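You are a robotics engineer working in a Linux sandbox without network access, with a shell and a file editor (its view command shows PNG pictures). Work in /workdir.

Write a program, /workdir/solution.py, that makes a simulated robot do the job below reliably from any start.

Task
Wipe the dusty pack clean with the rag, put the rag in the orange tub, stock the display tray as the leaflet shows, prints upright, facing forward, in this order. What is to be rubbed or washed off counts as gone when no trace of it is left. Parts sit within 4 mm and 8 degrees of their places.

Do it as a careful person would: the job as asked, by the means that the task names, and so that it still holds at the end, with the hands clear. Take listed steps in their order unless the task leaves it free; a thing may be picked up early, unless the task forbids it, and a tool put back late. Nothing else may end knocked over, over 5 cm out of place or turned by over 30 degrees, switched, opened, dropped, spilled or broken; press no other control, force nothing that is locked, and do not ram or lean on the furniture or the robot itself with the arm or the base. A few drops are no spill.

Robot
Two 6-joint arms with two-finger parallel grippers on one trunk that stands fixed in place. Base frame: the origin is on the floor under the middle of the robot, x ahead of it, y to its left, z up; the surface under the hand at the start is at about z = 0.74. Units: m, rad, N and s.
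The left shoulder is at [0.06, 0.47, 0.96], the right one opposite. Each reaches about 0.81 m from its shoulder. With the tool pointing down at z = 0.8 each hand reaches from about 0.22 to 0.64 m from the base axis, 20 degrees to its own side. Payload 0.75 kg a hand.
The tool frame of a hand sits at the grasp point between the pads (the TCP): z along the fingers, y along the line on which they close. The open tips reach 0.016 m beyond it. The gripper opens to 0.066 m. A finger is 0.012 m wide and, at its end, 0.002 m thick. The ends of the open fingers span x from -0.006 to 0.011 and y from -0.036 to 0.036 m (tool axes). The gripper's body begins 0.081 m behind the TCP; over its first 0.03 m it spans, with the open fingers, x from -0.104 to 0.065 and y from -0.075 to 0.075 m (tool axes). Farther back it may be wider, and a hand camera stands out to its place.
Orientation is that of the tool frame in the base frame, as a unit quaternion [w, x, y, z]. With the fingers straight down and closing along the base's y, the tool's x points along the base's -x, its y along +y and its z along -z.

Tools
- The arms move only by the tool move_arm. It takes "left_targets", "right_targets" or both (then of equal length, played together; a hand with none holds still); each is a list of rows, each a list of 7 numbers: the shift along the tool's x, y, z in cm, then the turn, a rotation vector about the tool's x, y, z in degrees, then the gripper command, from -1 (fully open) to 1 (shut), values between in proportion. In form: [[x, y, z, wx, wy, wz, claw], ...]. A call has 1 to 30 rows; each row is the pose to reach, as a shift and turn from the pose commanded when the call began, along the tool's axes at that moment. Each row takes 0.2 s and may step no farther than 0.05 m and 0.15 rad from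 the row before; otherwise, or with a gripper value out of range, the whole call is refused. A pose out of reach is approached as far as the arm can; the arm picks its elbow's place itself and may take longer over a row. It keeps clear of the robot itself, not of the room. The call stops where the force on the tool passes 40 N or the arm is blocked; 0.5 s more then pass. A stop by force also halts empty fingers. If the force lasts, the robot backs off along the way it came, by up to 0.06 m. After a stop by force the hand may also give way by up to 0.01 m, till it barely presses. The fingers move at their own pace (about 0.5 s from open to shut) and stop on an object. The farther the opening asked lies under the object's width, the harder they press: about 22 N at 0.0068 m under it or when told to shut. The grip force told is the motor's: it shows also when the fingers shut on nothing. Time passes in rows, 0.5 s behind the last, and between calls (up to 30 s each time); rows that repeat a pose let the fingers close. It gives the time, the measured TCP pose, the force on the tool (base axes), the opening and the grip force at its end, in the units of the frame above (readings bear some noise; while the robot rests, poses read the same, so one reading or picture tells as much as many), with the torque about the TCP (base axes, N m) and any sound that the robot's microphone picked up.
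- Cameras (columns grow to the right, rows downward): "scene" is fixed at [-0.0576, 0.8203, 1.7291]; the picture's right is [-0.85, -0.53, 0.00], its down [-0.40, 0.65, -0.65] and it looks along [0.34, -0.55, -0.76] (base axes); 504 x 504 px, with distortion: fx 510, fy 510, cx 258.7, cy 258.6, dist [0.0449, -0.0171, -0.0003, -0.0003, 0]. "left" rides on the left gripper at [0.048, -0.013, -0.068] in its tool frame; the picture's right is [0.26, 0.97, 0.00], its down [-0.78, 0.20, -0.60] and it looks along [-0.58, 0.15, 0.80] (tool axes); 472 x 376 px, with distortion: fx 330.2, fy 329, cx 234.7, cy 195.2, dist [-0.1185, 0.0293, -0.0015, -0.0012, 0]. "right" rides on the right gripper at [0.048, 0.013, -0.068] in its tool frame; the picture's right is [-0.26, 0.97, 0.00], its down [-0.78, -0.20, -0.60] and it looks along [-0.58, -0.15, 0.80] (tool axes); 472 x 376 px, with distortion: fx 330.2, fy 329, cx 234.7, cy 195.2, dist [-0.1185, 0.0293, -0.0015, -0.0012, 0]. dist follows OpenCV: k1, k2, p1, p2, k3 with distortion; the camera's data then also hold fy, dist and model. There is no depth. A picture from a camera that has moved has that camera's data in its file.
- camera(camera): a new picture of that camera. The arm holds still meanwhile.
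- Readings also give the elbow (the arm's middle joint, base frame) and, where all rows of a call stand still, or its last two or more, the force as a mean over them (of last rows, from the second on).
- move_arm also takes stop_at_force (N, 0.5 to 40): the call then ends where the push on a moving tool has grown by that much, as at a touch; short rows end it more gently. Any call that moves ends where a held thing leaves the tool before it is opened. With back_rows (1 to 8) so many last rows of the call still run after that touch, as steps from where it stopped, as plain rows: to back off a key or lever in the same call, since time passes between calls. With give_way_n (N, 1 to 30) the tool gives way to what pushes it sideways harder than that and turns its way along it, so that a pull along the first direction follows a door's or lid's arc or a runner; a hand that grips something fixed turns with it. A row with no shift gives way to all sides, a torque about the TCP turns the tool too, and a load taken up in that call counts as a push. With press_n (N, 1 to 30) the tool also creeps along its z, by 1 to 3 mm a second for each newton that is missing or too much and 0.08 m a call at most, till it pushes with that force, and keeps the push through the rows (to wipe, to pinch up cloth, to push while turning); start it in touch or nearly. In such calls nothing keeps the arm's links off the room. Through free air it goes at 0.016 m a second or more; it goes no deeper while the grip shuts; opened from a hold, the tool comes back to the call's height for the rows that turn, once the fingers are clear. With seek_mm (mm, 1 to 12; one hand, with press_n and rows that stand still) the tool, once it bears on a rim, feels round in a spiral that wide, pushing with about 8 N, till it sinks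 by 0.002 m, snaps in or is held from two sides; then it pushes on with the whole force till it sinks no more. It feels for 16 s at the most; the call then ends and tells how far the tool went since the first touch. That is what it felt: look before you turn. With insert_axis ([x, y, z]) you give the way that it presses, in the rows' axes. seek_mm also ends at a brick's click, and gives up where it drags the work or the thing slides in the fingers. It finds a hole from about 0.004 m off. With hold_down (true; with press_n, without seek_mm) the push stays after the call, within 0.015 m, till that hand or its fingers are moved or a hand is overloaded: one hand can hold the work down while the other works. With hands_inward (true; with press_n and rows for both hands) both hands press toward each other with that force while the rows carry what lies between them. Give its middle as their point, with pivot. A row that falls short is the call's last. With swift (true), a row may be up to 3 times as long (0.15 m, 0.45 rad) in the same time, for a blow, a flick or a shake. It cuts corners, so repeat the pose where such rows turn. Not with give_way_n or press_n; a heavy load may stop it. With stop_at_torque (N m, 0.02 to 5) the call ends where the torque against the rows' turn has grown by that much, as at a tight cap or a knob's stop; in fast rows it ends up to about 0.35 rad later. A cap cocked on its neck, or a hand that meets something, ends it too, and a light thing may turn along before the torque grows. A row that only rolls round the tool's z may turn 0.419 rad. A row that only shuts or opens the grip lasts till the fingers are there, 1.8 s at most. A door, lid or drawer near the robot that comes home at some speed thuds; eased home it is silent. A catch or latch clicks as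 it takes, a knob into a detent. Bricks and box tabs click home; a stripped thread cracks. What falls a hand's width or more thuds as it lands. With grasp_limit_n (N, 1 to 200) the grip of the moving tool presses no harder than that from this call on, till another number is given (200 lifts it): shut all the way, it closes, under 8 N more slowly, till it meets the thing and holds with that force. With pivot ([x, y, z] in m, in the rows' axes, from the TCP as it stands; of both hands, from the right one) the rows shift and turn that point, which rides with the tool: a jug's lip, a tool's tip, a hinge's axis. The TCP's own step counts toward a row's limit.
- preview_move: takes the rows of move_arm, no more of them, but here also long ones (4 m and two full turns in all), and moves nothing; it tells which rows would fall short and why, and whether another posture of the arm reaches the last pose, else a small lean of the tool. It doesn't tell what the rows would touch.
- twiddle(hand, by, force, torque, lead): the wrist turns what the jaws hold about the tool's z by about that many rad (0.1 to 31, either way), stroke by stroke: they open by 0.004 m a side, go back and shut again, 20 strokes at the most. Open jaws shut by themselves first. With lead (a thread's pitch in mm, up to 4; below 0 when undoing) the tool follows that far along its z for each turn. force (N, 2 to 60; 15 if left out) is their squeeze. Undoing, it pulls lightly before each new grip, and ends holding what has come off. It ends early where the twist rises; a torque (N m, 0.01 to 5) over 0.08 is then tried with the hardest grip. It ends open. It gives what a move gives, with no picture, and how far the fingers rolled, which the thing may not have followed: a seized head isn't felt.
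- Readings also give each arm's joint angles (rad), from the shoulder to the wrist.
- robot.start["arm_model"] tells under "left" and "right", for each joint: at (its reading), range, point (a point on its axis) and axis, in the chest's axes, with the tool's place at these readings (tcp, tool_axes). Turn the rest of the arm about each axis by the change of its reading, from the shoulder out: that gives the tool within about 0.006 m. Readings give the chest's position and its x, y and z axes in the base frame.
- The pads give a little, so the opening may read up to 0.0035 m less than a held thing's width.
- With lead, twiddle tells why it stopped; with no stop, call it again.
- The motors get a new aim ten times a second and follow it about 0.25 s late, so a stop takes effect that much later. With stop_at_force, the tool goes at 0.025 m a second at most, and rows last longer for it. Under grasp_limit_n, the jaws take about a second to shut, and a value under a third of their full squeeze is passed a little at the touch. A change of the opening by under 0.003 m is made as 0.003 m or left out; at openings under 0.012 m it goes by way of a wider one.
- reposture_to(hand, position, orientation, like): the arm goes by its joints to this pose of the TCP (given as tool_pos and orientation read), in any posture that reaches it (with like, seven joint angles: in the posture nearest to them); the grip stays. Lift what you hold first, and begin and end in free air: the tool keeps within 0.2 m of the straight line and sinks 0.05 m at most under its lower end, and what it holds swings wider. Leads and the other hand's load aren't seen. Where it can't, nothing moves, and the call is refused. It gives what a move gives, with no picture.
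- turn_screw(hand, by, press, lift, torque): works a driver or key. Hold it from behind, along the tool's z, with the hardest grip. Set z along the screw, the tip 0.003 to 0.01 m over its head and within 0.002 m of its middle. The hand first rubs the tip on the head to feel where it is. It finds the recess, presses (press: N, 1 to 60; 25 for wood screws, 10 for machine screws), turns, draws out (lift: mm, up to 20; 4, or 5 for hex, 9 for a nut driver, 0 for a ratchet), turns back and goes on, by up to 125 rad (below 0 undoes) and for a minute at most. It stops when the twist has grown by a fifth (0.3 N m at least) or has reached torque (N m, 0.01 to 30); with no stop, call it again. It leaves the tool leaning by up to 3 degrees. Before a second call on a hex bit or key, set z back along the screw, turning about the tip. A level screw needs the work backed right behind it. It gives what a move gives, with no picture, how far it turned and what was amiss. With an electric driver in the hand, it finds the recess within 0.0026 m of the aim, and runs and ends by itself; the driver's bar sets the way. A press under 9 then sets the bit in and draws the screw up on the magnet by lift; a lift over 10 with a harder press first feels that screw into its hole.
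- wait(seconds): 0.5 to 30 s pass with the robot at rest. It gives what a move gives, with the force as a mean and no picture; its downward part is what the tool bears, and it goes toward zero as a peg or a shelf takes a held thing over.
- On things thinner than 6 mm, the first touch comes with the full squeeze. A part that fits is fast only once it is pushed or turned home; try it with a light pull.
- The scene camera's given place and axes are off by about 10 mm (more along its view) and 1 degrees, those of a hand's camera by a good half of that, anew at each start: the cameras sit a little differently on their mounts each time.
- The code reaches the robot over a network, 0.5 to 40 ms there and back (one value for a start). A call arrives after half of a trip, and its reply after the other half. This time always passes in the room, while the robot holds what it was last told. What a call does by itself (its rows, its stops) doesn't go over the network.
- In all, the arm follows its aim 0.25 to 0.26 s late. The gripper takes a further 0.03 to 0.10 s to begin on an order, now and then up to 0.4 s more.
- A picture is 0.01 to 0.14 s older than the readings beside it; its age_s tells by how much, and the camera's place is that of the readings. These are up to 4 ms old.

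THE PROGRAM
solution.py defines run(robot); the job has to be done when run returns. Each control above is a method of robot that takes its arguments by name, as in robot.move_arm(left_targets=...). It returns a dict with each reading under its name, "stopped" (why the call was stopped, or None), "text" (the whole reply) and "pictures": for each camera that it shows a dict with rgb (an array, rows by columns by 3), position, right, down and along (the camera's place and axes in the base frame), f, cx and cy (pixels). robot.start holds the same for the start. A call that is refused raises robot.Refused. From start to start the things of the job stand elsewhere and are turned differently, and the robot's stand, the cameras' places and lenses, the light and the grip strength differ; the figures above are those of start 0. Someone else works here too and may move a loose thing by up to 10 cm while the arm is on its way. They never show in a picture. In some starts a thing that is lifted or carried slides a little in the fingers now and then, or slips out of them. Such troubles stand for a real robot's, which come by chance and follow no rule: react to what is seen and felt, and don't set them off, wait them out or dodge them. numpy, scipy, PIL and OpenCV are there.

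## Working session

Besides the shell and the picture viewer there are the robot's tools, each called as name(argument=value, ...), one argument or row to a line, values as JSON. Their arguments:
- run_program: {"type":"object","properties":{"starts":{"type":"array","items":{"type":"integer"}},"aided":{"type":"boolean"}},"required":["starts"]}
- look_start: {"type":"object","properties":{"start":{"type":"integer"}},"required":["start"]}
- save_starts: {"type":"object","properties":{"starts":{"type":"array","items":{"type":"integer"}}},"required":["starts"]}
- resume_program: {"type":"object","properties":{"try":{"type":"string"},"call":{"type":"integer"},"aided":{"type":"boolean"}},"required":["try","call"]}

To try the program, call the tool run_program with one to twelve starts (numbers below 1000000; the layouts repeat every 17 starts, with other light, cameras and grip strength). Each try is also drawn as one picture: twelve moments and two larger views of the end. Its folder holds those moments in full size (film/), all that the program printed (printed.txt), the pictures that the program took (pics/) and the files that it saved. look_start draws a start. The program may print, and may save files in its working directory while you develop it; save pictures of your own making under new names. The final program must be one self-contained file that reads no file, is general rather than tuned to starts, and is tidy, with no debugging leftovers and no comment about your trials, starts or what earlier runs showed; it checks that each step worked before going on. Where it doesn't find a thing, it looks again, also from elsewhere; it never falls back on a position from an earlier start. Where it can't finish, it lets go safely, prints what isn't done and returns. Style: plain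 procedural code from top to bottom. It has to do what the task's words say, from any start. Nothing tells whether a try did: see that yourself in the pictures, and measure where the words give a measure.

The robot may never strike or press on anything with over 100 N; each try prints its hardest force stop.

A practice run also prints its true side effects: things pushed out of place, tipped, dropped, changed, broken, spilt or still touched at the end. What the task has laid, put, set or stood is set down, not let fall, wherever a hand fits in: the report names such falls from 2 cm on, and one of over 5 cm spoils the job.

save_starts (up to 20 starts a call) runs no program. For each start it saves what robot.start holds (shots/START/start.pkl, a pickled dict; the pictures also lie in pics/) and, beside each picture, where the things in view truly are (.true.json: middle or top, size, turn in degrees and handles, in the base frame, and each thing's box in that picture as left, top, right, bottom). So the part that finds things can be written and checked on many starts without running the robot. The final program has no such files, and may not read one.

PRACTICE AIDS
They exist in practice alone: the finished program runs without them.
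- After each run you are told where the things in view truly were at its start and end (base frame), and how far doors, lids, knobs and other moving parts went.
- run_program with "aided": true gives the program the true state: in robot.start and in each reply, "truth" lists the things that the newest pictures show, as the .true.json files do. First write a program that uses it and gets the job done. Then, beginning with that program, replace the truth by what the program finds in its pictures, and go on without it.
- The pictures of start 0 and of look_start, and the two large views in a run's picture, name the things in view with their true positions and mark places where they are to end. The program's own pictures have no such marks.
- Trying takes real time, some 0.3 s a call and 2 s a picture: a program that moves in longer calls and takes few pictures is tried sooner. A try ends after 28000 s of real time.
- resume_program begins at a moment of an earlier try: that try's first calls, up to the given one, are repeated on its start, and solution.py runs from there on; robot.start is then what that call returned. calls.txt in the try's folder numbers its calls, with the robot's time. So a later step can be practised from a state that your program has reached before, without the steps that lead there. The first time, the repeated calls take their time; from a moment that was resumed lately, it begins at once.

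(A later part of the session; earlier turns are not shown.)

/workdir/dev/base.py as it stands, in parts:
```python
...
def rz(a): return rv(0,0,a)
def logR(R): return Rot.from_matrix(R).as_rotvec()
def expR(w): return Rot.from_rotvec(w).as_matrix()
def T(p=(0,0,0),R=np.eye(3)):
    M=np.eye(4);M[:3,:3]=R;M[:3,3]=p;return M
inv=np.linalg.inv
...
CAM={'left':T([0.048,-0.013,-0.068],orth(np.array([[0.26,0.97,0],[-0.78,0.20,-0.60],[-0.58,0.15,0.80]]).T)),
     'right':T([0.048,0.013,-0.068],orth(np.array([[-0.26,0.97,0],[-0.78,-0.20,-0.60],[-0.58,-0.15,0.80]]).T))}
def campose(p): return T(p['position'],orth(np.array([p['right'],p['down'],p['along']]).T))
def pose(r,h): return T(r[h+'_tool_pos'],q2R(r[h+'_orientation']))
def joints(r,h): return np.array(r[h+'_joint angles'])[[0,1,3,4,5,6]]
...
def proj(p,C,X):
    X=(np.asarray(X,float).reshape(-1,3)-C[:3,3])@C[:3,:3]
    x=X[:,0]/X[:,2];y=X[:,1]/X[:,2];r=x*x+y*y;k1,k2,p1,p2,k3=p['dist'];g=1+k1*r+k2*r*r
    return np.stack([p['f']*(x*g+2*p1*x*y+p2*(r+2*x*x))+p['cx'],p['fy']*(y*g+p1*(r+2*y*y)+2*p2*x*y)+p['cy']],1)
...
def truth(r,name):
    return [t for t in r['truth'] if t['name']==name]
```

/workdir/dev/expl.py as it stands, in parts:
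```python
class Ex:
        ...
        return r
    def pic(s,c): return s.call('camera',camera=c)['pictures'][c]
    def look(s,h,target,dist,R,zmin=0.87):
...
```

View /workdir/tmp/a.png

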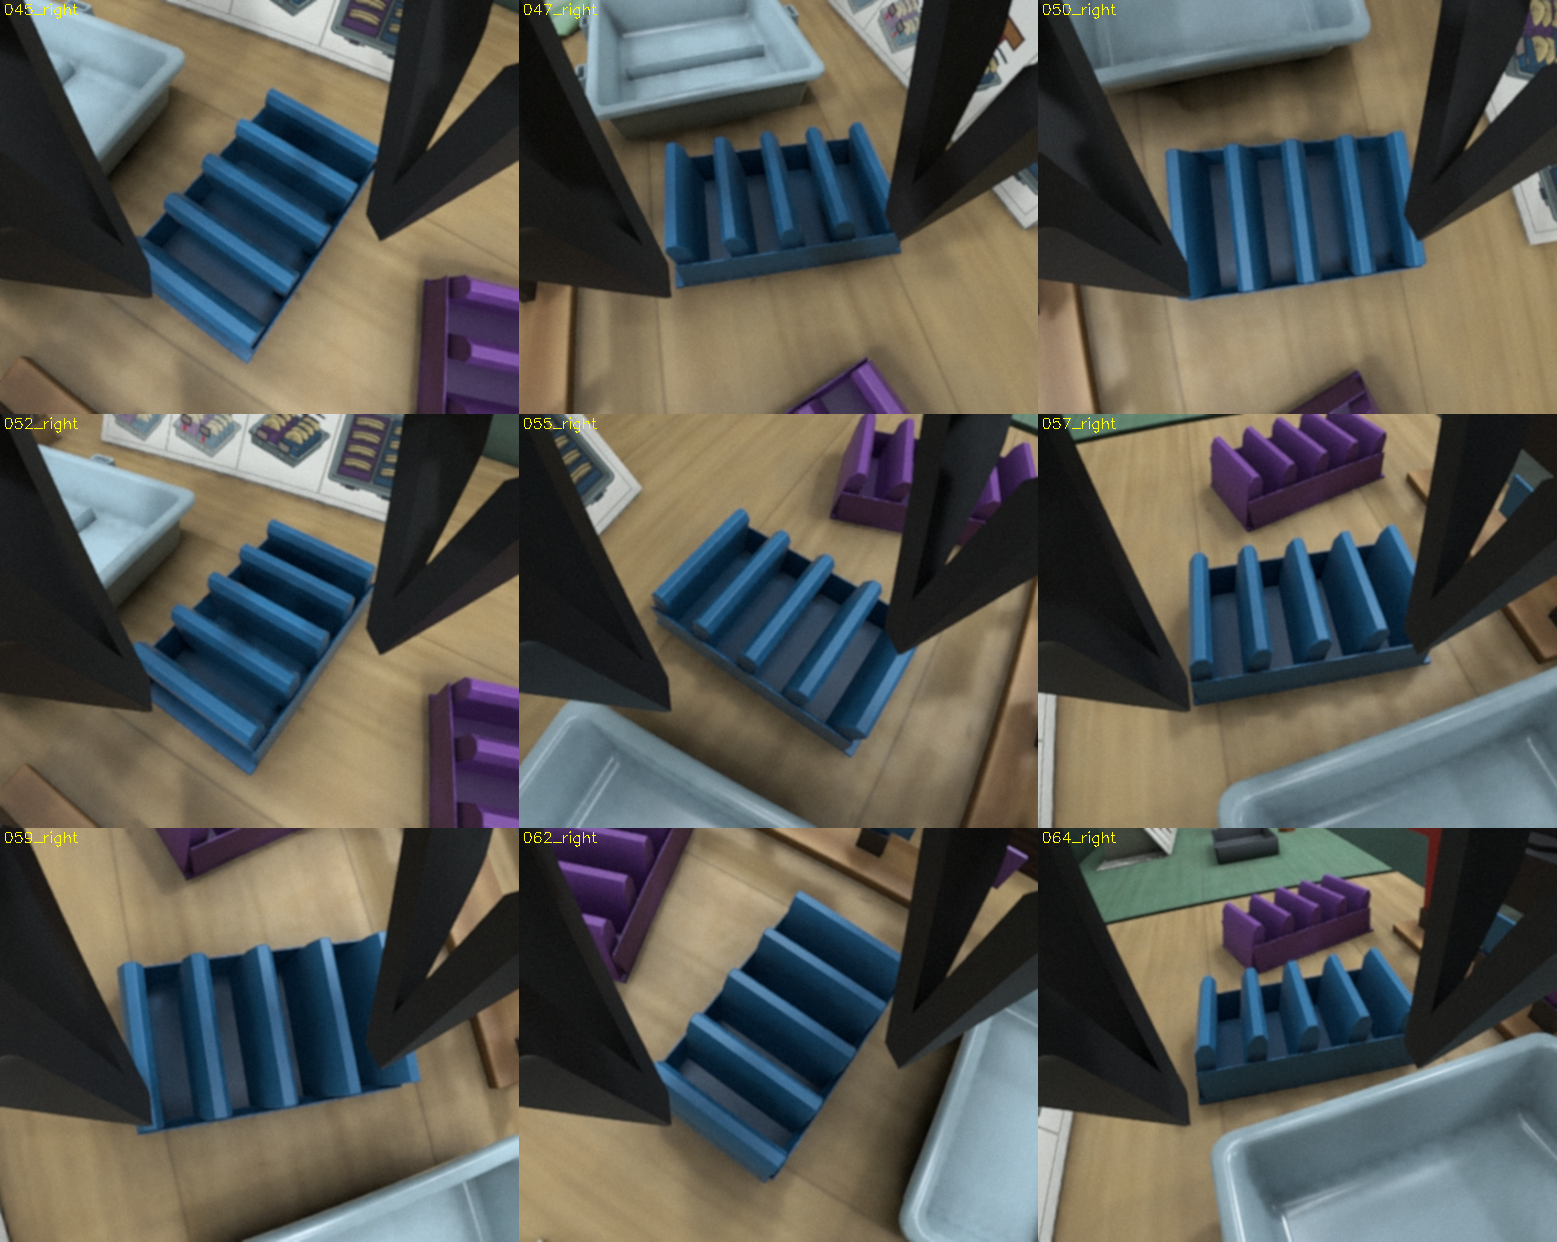

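View /workdir/tmp/b.png

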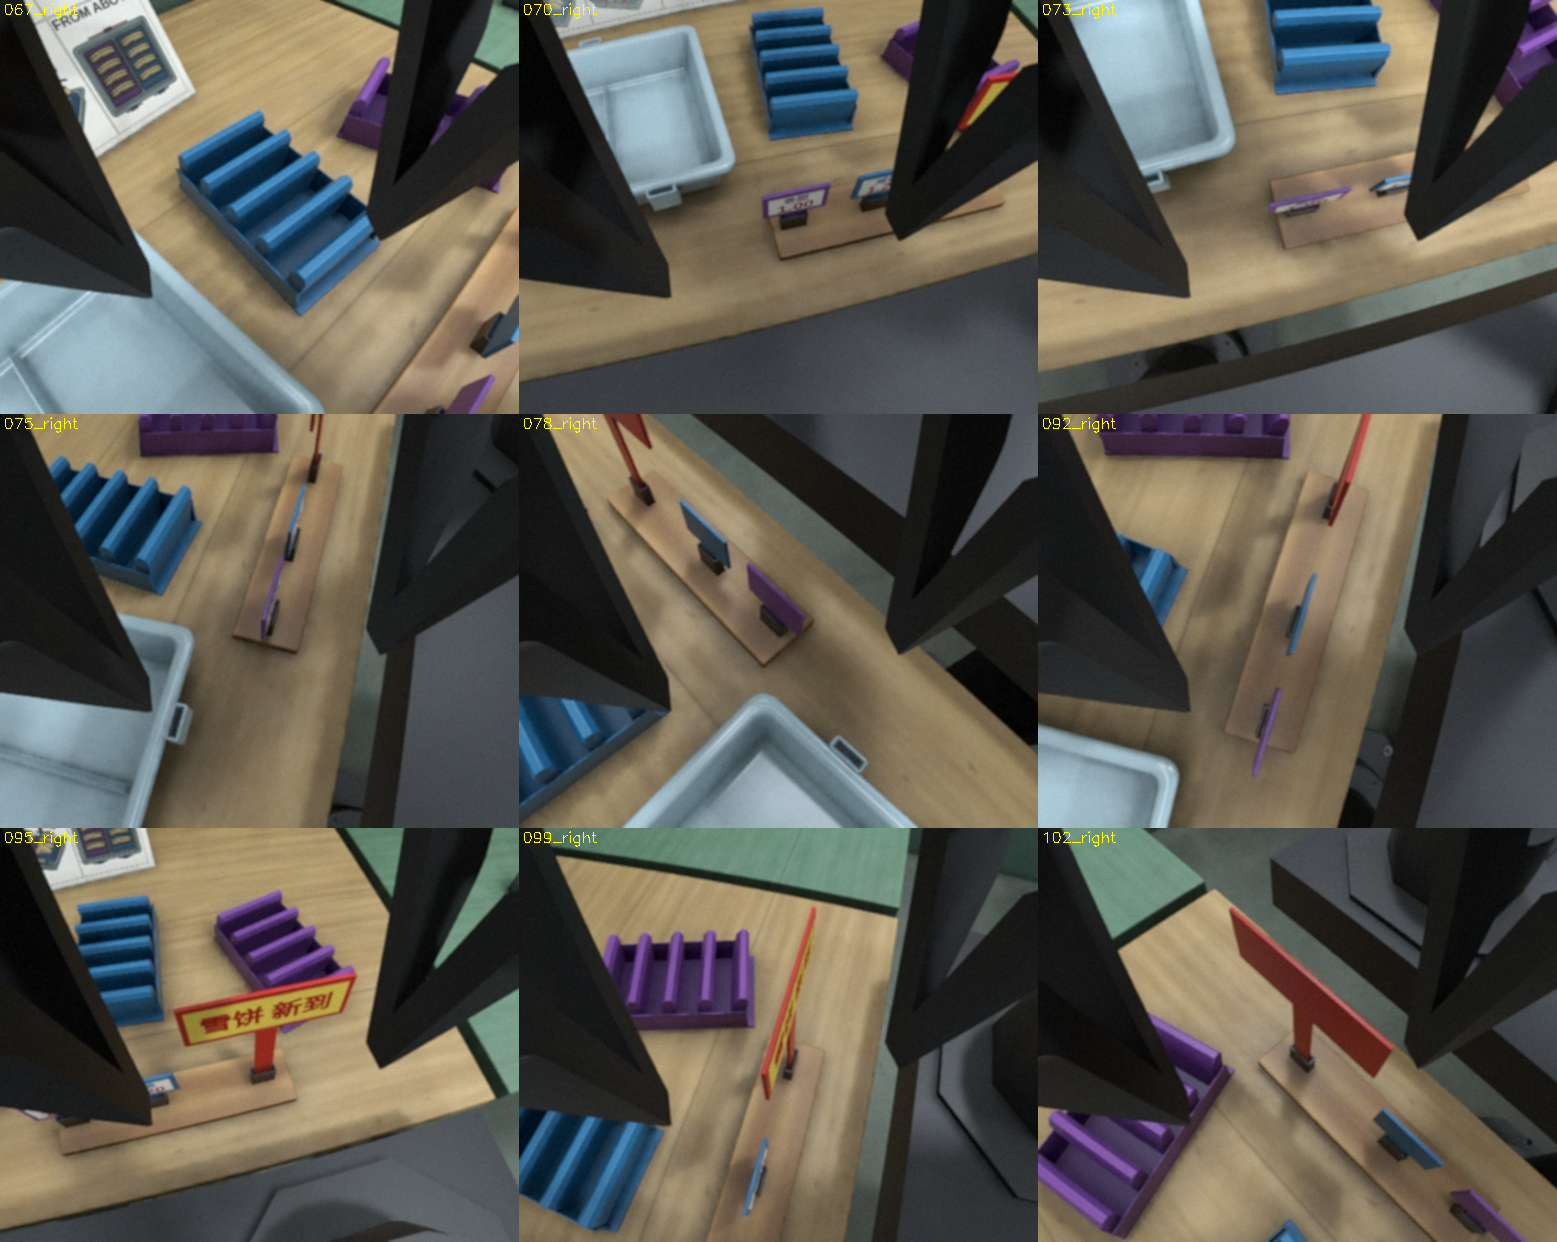

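View /workdir/tmp/c.png

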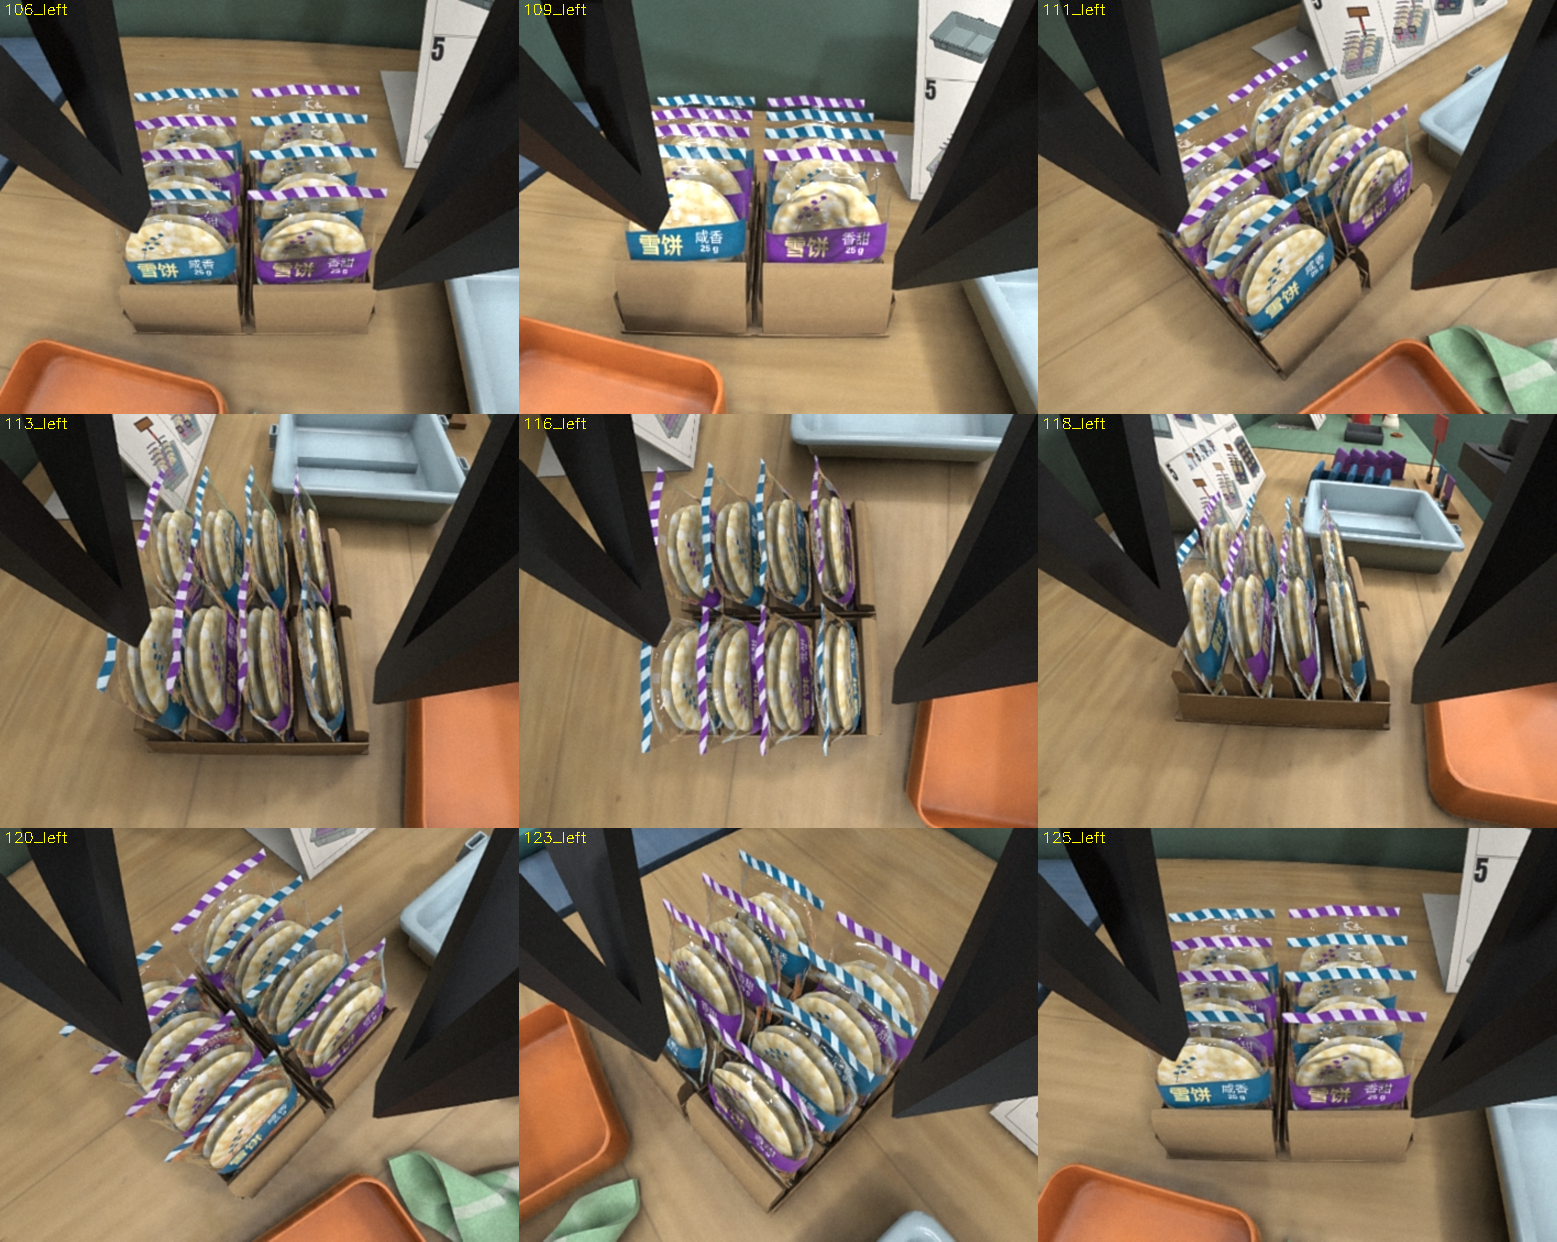

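```bash
cd /workdir
cat > dev/fit0.py <<'EOF'
from base import *
from scipy.spatial import ConvexHull
def solid(parts,step=0.004):
    """parts: list of vertex arrays of convex pieces"""
    planes=[];P=[];D=[];N1=[];N2=[];own=[];key=[]
    for k,V in enumerate(parts):
        V=np.array(V,float);H=ConvexHull(V);E=H.equations
        planes.append(np.unique(np.round(E,7),axis=0))
        for i,(s,nb) in enumerate(zip(H.simplices,H.neighbors)):
            for a in range(3):
                j=nb[a]
                if j<i or E[i,:3]@E[j,:3]>0.9999: continue
                ia,ib=s[(a+1)%3],s[(a+2)%3]
                A,B=V[ia],V[ib];L=np.linalg.norm(B-A);n=max(1,int(round(L/step)))
                for t in (np.arange(n)+.5)/n:
                    P.append(A+t*(B-A));D.append((B-A)/L);N1.append(E[i,:3]);N2.append(E[j,:3]);own.append(k);key.append((k,ia,ib,t))
    m=max(len(p) for p in planes)
    planes=np.array([np.vstack([p]+[p[:1]]*(m-len(p))) for p in planes])
    return dict(planes=planes,P=np.array(P),D=np.array(D),N1=np.array(N1),N2=np.array(N2),own=np.array(own),key=key,parts=[np.array(v,float) for v in parts])
def hit(S,c,d):
    """first hit parameter of rays c+t d with each part"""
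    n=S['planes'][:,:,:3];a=-(n@c+S['planes'][:,:,3]);b=np.einsum('kpj,ij->ikp',n,d)
    with np.errstate(divide='ignore',invalid='ignore'): t=a[None]/b
    t0=np.where(b<0,t,-np.inf).max(2);t1=np.where(b>0,t,np.inf).min(2)
    return np.where((t0<t1)&(t1>0),t0,np.inf)
def edges(S,C,crease=False):
    """visible edge samples for camera pose C in the model frame: idx, outward dir, silhouette flag"""
    c=C[:3,3];v=S['P']-c;L=np.linalg.norm(v,axis=1)
    f1=(S['N1']*v).sum(1)<0;f2=(S['N2']*v).sum(1)<0
    i=np.nonzero(((f1|f2) if crease else (f1!=f2))&(v@C[:3,2]>0.02))[0]
    o=np.cross(S['D'][i],v[i]);o/=np.linalg.norm(o,axis=1)[:,None]+1e-12
    o*=np.sign((o*(S['N1'][i]+S['N2'][i])).sum(1)+1e-12)[:,None]
    vis=hit(S,c,v[i]/L[i,None]).min(1)>L[i]-0.0004
    i,o=i[vis],o[vis]
    sil=np.isinf(hit(S,c,v[i]+o*L[i,None]*0.002).min(1))&np.isinf(hit(S,c,v[i]+o*L[i,None]*0.008).min(1))
    return i,o,sil
def box(x0,x1,y0,y1,z0,z1): return [(x,y,z) for x in(x0,x1) for y in(y0,y1) for z in(z0,z1)]
def rrect(a,b,r,z,n=4,y0=0): return [(sx*(a-r+r*np.cos(t)),y0+sy*(b-r+r*np.sin(t)),z) for sx in(-1,1) for sy in(-1,1) for t in np.linspace(0,np.pi/2,n)]
def sample(img,uv): return cv2.remap(img,uv[...,0].astype(np.float32),uv[...,1].astype(np.float32),cv2.INTER_LINEAR,borderMode=cv2.BORDER_REPLICATE)
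def match(pic,C,S,mem,block,span):
    i,o,sil=edges(S,C);i,o=i[sil],o[sil];X=S['P'][i]
    u=proj(pic,C,X);t=proj(pic,C,X+S['D'][i]*1e-3)-u;n=np.c_[t[:,1],-t[:,0]];n/=np.linalg.norm(n,axis=1)[:,None]+1e-12
    n*=np.sign((n*(proj(pic,C,X+o*1e-3)-u)).sum(1))[:,None]
    H,W=mem.shape;k=(u[:,0]>2)&(u[:,0]<W-3)&(u[:,1]>2)&(u[:,1]<H-3)&(np.linalg.norm(((X-C[:3,3])@C[:3,:3])[:,:2],axis=1)<1.2*((X-C[:3,3])@C[:3,2]))
    i,u,n=i[k],u[k],n[k]
    if len(i)==0: return i,u,n,np.zeros(0)
    s=np.arange(-span-3,span+3.01,0.5);uv=u[:,None]+s[None,:,None]*n[:,None]
    m=sample(mem,uv);col=sample(pic['f32'],uv);bl=sample(block,uv)
    g=np.linalg.norm(col[:,7:-5]-col[:,5:-7],axis=2)
    dm=np.clip(m[:,:-12]+m[:,3:-9]-m[:,12:]-m[:,9:-3],0,2)/2
    free=(bl[:,:-12]+bl[:,6:-6]+bl[:,12:])<0.1
    s=s[6:-6]
    sc=dm*np.sqrt(g/(g.max(1,keepdims=True)+1e-6))*free*np.exp(-0.5*(s/span)**2)
    j=sc.argmax(1);r=np.arange(len(j))
    jj=np.clip(j[:,None]+np.arange(-3,4),0,len(s)-1);w=g[r[:,None],jj]**4
    j2=np.round((w*jj).sum(1)/(w.sum(1)+1e-9)).astype(int)
    jj=np.clip(j2[:,None]+np.arange(-3,4),0,len(s)-1);w=g[r[:,None],jj]**3
    d=(w*s[jj]).sum(1)/(w.sum(1)+1e-9)
    good=(dm[r,j]>0.3)&free[r,j]&free[:,len(s)//2]
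    return i[good],(u+d[:,None]*n)[good],n[good],dm[r,j][good]
def prep(p):
    p['f32']=cv2.GaussianBlur(p['rgb'].astype(np.float32),(0,0),0.7);return p
def draw(im,pic,C,S,sc,col=(0,255,255),crease=True):
    i,o,sil=edges(S,C,crease);u=proj(pic,C,S['P'][i])
    for a,s in zip(u,sil):
        if abs(a).max()<2000: cv2.circle(im,tuple(np.round(((a+.5)*sc-.5)*8).astype(int)),8,(0,0,255) if s else col,-1,cv2.LINE_AA,3)
def big(pic,sc): return cv2.resize(np.ascontiguousarray(pic['rgb'][:,:,::-1]),None,fx=sc,fy=sc,interpolation=cv2.INTER_CUBIC)
def loadpics(path):
    L=pickle.load(open(path,'rb'));out=[];TR={}
    for n,e in enumerate(L):
        for t in e[2].get('truth',[]): TR[t['name']]=t
        if e[0]=='camera':
            c=e[1]['camera'];p=prep(e[2]['pictures'][c]);p['cam']=c;p['r']=e[4];p['n']=n;p['truth']=e[2].get('truth');out.append(p)
    return out,TR
EOF
cat > tmp/t1.py <<'EOF'
import sys;sys.path.insert(0,'/workdir/dev')
from fit0 import *
P,TR=loadpics('runs/004_start1/log.pkl')
print([p['n'] for p in P])
pk={p['n']:p for p in P}
for n,pts in {44:[(200,180),(230,150),(100,60),(300,300),(250,200)]}.items(): pass
def crop(n,box,sc):
    im=pk[n]['rgb'][::-1,::-1,::-1][box[1]:box[3],box[0]:box[2]]
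    im=np.clip((im/255.)**0.6*255,0,255).astype(np.uint8)
    return cv2.resize(im,None,fx=sc,fy=sc,interpolation=cv2.INTER_CUBIC)
ns=[p['n'] for p in P]
import glob
fs=sorted(glob.glob('runs/004_start1/pics/*.png'))[3:]
m={int(f.split('/')[-1][:3]):n for f,n in zip(fs,ns)};print(m)
cv2.imwrite('tmp/a.png',np.vstack([crop(m[47],(120,100,370,270),5),crop(m[64],(130,100,380,270),5)]))
EOF
python3 tmp/t1.py
```

```text
[3, 5, 7, 9, 11, 13, 15, 17, 19, 21, 23, 25, 27, 29, 31, 34, 36, 38, 40, 42, 44, 46, 48, 50, 52, 54, 56, 59, 61, 63, 65, 67, 69, 71, 73, 75, 77, 79, 81, 83, 85, 87, 89, 91, 93, 95, 97, 99, 101, 103, 105, 106]
{3: 3, 6: 5, 8: 7, 10: 9, 13: 11, 15: 13, 18: 15, 20: 17, 22: 19, 25: 21, 27: 23, 30: 25, 32: 27, 34: 29, 37: 31, 40: 34, 43: 36, 45: 38, 47: 40, 50: 42, 52: 44, 55: 46, 57: 48, 59: 50, 62: 52, 64: 54, 67: 56, 70: 59, 73: 61, 75: 63, 78: 65, 80: 67, 83: 69, 85: 71, 87: 73, 90: 75, 92: 77, 95: 79, 97: 81, 99: 83, 102: 85, 104: 87, 106: 89, 109: 91, 111: 93, 113: 95, 116: 97, 118: 99, 120: 101, 123: 103, 125: 105, 126: 106}
```

View /workdir/tmp/a.png

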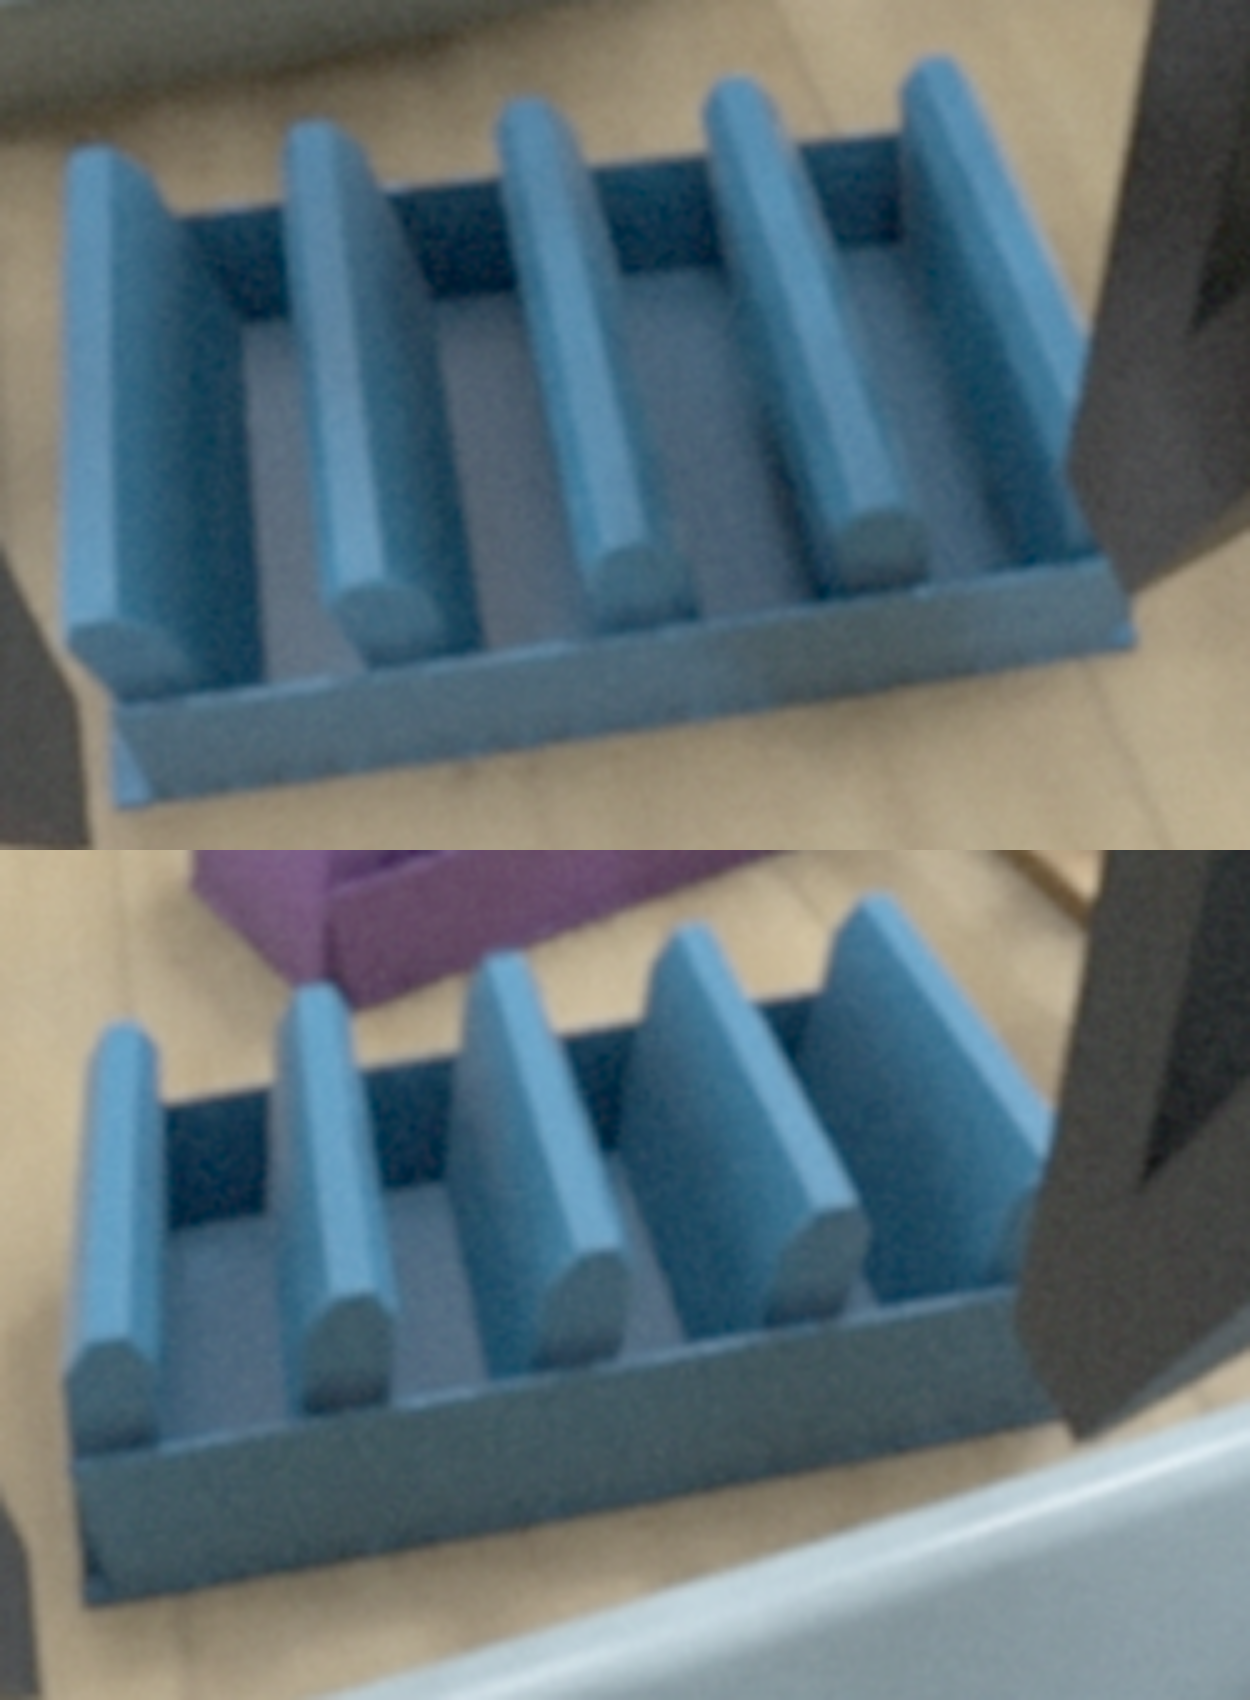

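```bash
cd /workdir; cat > dev/bundle.py <<'EOF'
from fit0 import *
def chroma(p):
    f=np.log(p['f32']+6);return f[...,2]-f[...,0],f[...,1]-(f[...,0]+f[...,2])/2,p['f32'].mean(2)
ramp=lambda x,a,b:np.clip((x-a)/(b-a),0,1).astype(np.float32)
def fingermask(P,cam):
    A=np.array([p['f32'].max(2) for p in P if p['cam']==cam]);m=(np.percentile(A,70,axis=0)<70).astype(np.uint8)
    return cv2.dilate(m,np.ones((5,5),np.uint8)).astype(np.float32)
def pts(S,parts):
    K=np.array(S['key']);off=np.cumsum([0]+[len(v) for v in parts]);V=np.vstack(parts)
    a=V[off[K[:,0].astype(int)]+K[:,1].astype(int)];b=V[off[K[:,0].astype(int)]+K[:,2].astype(int)]
    return a+K[:,3:]*(b-a)
def dT(x): return T(x[:3],expR(x[3:6]))
def bundle(pics,model,par,free,spans,key='C',rot_first=0):
    for it,span in enumerate(spans):
        S=solid(model(par));names=free if span<=5 else []
        dX=[]
        for nme in names:
            q=dict(par);q[nme]+=1e-5;dX.append(pts(S,[np.array(v,float) for v in model(q)]))
        N=6*len(pics)+len(names);H=np.eye(N)*1e-3;g=np.zeros(N);rs=[]
        for a,p in enumerate(pics):
            C=p[key];i,u,n,w=match(p,C,S,p['mem'],p['block'],span)
            if len(i)<5: p['stat']=(0,9);continue
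            X=S['P'][i];u0=proj(p,C,X);r=((u0-u)*n).sum(1)
            J=np.zeros((len(i),N))
            for k in range(6):
                e=np.zeros(6);e[k]=1e-5;J[:,6*a+k]=((proj(p,C@dT(e),X)-u0)*n).sum(1)/1e-5
            for k,Y in enumerate(dX): J[:,6*len(pics)+k]=((proj(p,C,Y[i])-u0)*n).sum(1)/1e-5
            w=w/(1+(r/max(0.5,span/4))**2)
            H+=J.T@(J*w[:,None]);g+=J.T@(w*r);rs.append(r);p['stat']=(len(i),round(float(np.median(abs(r))),2))
            H[6*a:6*a+6,6*a:6*a+6]+=np.diag([1,1,1,0,0,0])*(span/0.004)**2+np.eye(6)*100
        for k in range(len(names)): H[6*len(pics)+k,6*len(pics)+k]+=1e6
        x=-np.linalg.solve(H,g)
        for a,p in enumerate(pics): p[key]=p[key]@dT(x[6*a:6*a+6])
        for k,nme in enumerate(names): par[nme]+=x[6*len(pics)+k]
    print('med',np.median(abs(np.concatenate(rs))),{k:round(float(v)*1000,2) for k,v in par.items()})
    return solid(model(par))
def objT(t,z=0.74): return T([t['centre'][0],t['centre'][1],z],rz(t['yaw']))
def sheet(pics,S,name,key='C',sc=2,cols=3,box=None):
    ims=[]
    for p in pics:
        im=big(p,sc);draw(im,p,p[key],S,sc);im=im[::-1,::-1].copy()
        if box: im=im[box[1]*sc:box[3]*sc,box[0]*sc:box[2]*sc].copy()
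        cv2.putText(im,str(p['n']),(3,14),0,0.5,(0,255,255),1);ims.append(im)
    while len(ims)%cols: ims.append(ims[0]*0)
    cv2.imwrite(name,np.vstack([np.hstack(ims[k:k+cols]) for k in range(0,len(ims),cols)]))
def rack(q):
    parts=[box(-.048,.048,-.0855,.0855,0,q['zb'])]
    for s in(-1,1): parts.append(box(s*.0465,s*q['xw'],q['w0'],q['w1'],0,q['hw']))
    for k in range(5):
        y=q['y0']+q['pitch']*k;t=q['t']/2;l=q['lean']
        prof=[(y-t,0),(y+t,0),(y-t+l*q['h1'],q['h1']),(y+t+l*q['h2'],q['h2']),(y+q['ta']+l*.055,q['h']),(y+q['tb']+l*.055,q['h'])]
        parts.append([(s*q['xf'],a,b) for s in(-1,1) for a,b in prof])
    return parts
def tray(q):
    parts=[rrect(q['a'],q['b'],q['r'],q['z0'])+rrect(q['a'],q['b'],q['r'],q['z1'])+rrect(q['a']-.003,q['b']-.003,q['r']-.003,.055),
      rrect(q['a0'],q['b0'],q['r0'],0)+rrect(q['a0']+q['fl'],q['b0']+q['fl'],q['r0']+q['fl']*0.3,.05)]
    for s in(-1,1): parts.append(box(s*q['sx']-q['sw'],s*q['sx']+q['sw'],-q['sy'],-q['b']+.002,q['sz0'],q['sz1']))
    parts.append(box(-q['bw'],q['bw'],q['b']-.002,q['by'],q['bz0'],q['bz1']))
    return parts
EOF
cat > tmp/t2.py <<'EOF'
import sys;sys.path.insert(0,'/workdir/dev')
from bundle import *
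P,TR=loadpics('runs/004_start1/log.pkl');pk={p['n']:p for p in P}
fm=fingermask(P,'right')
O=objT(TR['blue rack'])
pics=[pk[n] for n in (34,36,38,40,42,44,46,48,50,52,54,56,59)]
for p in pics:
    a,b,l=chroma(p);p['mem']=ramp(a,-0.2,0.3)*ramp(b,-0.25,-0.1)*np.maximum(ramp(a,0.3,0.5),ramp(l,100,70));p['block']=fm;p['C']=inv(O)@campose(p)
par=dict(zb=.002,xw=.048,w0=-.081,w1=.081,hw=.03,y0=-.079,pitch=.036,t=.013,lean=.268,h1=.047,h2=.047,ta=-.003,tb=.003,h=.055,xf=.043)
S=bundle(pics,rack,par,[k for k in par if k not in('zb','xw')],[40,40,30,30,20,20,14,10,10,6,6,5,5,5,4,4,3,3,3,3,3,3])
for p in pics:
    E=O@p['C']@inv(CAM['right']);M=pose(p['r'],'right')
    print(p['n'],p['stat'],np.round((E[:3,3]-M[:3,3])*1000,1),np.round(np.degrees(logR(E[:3,:3]@M[:3,:3].T)),2),joints(p['r'],'right'))
sheet([pk[n] for n in (36,40,48,54)],S,'tmp/a.png',sc=3,cols=2,box=(110,70,400,300))
pickle.dump([(p['n'],O@p['C']) for p in pics],open('tmp/rackposes.pkl','wb'))
EOF
time python3 tmp/t2.py
```

```text
med 0.15793407983470692 {'zb': 2.0, 'xw': 48.0, 'w0': -80.65, 'w1': 78.74, 'hw': 32.66, 'y0': -82.39, 'pitch': 36.4, 't': 13.66, 'lean': 262.64, 'h1': 46.65, 'h2': 47.76, 'ta': -3.9, 'tb': 1.83, 'h': 54.84, 'xf': 44.55}
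34 (162, 0.11) [-3.7  7.6 10.2] [ 0.87 -2.74  0.39] [0.56  0.07  1.957 0.003 1.141 0.555]
36 (148, 0.14) [1.9 4.3 6.2] [ 0.16 -2.43 -0.49] [0.349 0.651 1.157 0.175 1.845 0.347]
38 (174, 0.17) [-1.4  5.  10.4] [-0.51 -2.54  0.5 ] [ 0.375  0.251  1.792 -0.068  1.29  -0.386]
40 (197, 0.1) [-1.9 -1.  10.3] [-1.14 -3.04  0.22] [ 0.12   0.19   1.84   0.002  1.143 -1.454]
42 (114, 0.34) [-0.1  5.9  9.3] [ 1.32 -1.94  1.35] [ 0.552  0.407  1.571 -0.438  1.482 -0.92 ]
44 (163, 0.39) [-0.8 -3.4 13.3] [-0.34 -1.54  0.45] [ 0.311  0.079  2.037  0.003  1.049 -0.489]
46 (192, 0.15) [-0.5  6.4  8.5] [ 0.23 -3.21 -0.02] [0.443 0.377 1.585 0.171 1.26  1.164]
48 (186, 0.1) [ 2.1  6.9 10.7] [ 1.43 -2.97  0.16] [0.52  0.565 1.286 0.003 1.311 2.084]
50 (119, 0.38) [ 1.2 -1.2  8.3] [-1.39 -2.86 -0.82] [0.159 0.405 1.672 0.593 1.087 1.445]
52 (124, 0.41) [ 0.5  2.  15. ] [-0.62 -4.16 -0.05] [0.278 0.332 1.689 0.225 0.866 2.512]
54 (208, 0.09) [ 3.4 10.8  9.5] [ 1.94 -2.63  0.16] [ 0.684  0.845  0.843 -0.197  1.637  2.257]
56 (198, 0.12) [-3.8  9.2 10.1] [ 1.47 -3.09  0.45] [0.665 0.209 1.719 0.002 1.237 1.183]
59 (203, 0.67) [-8.   2.8 21.6] [ 4.   -1.52  0.42] [ 0.984 -0.178  2.054  0.147  1.381  0.939]
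real	0m3.225s
user	0m5.088s
sys	0m0.243s
```

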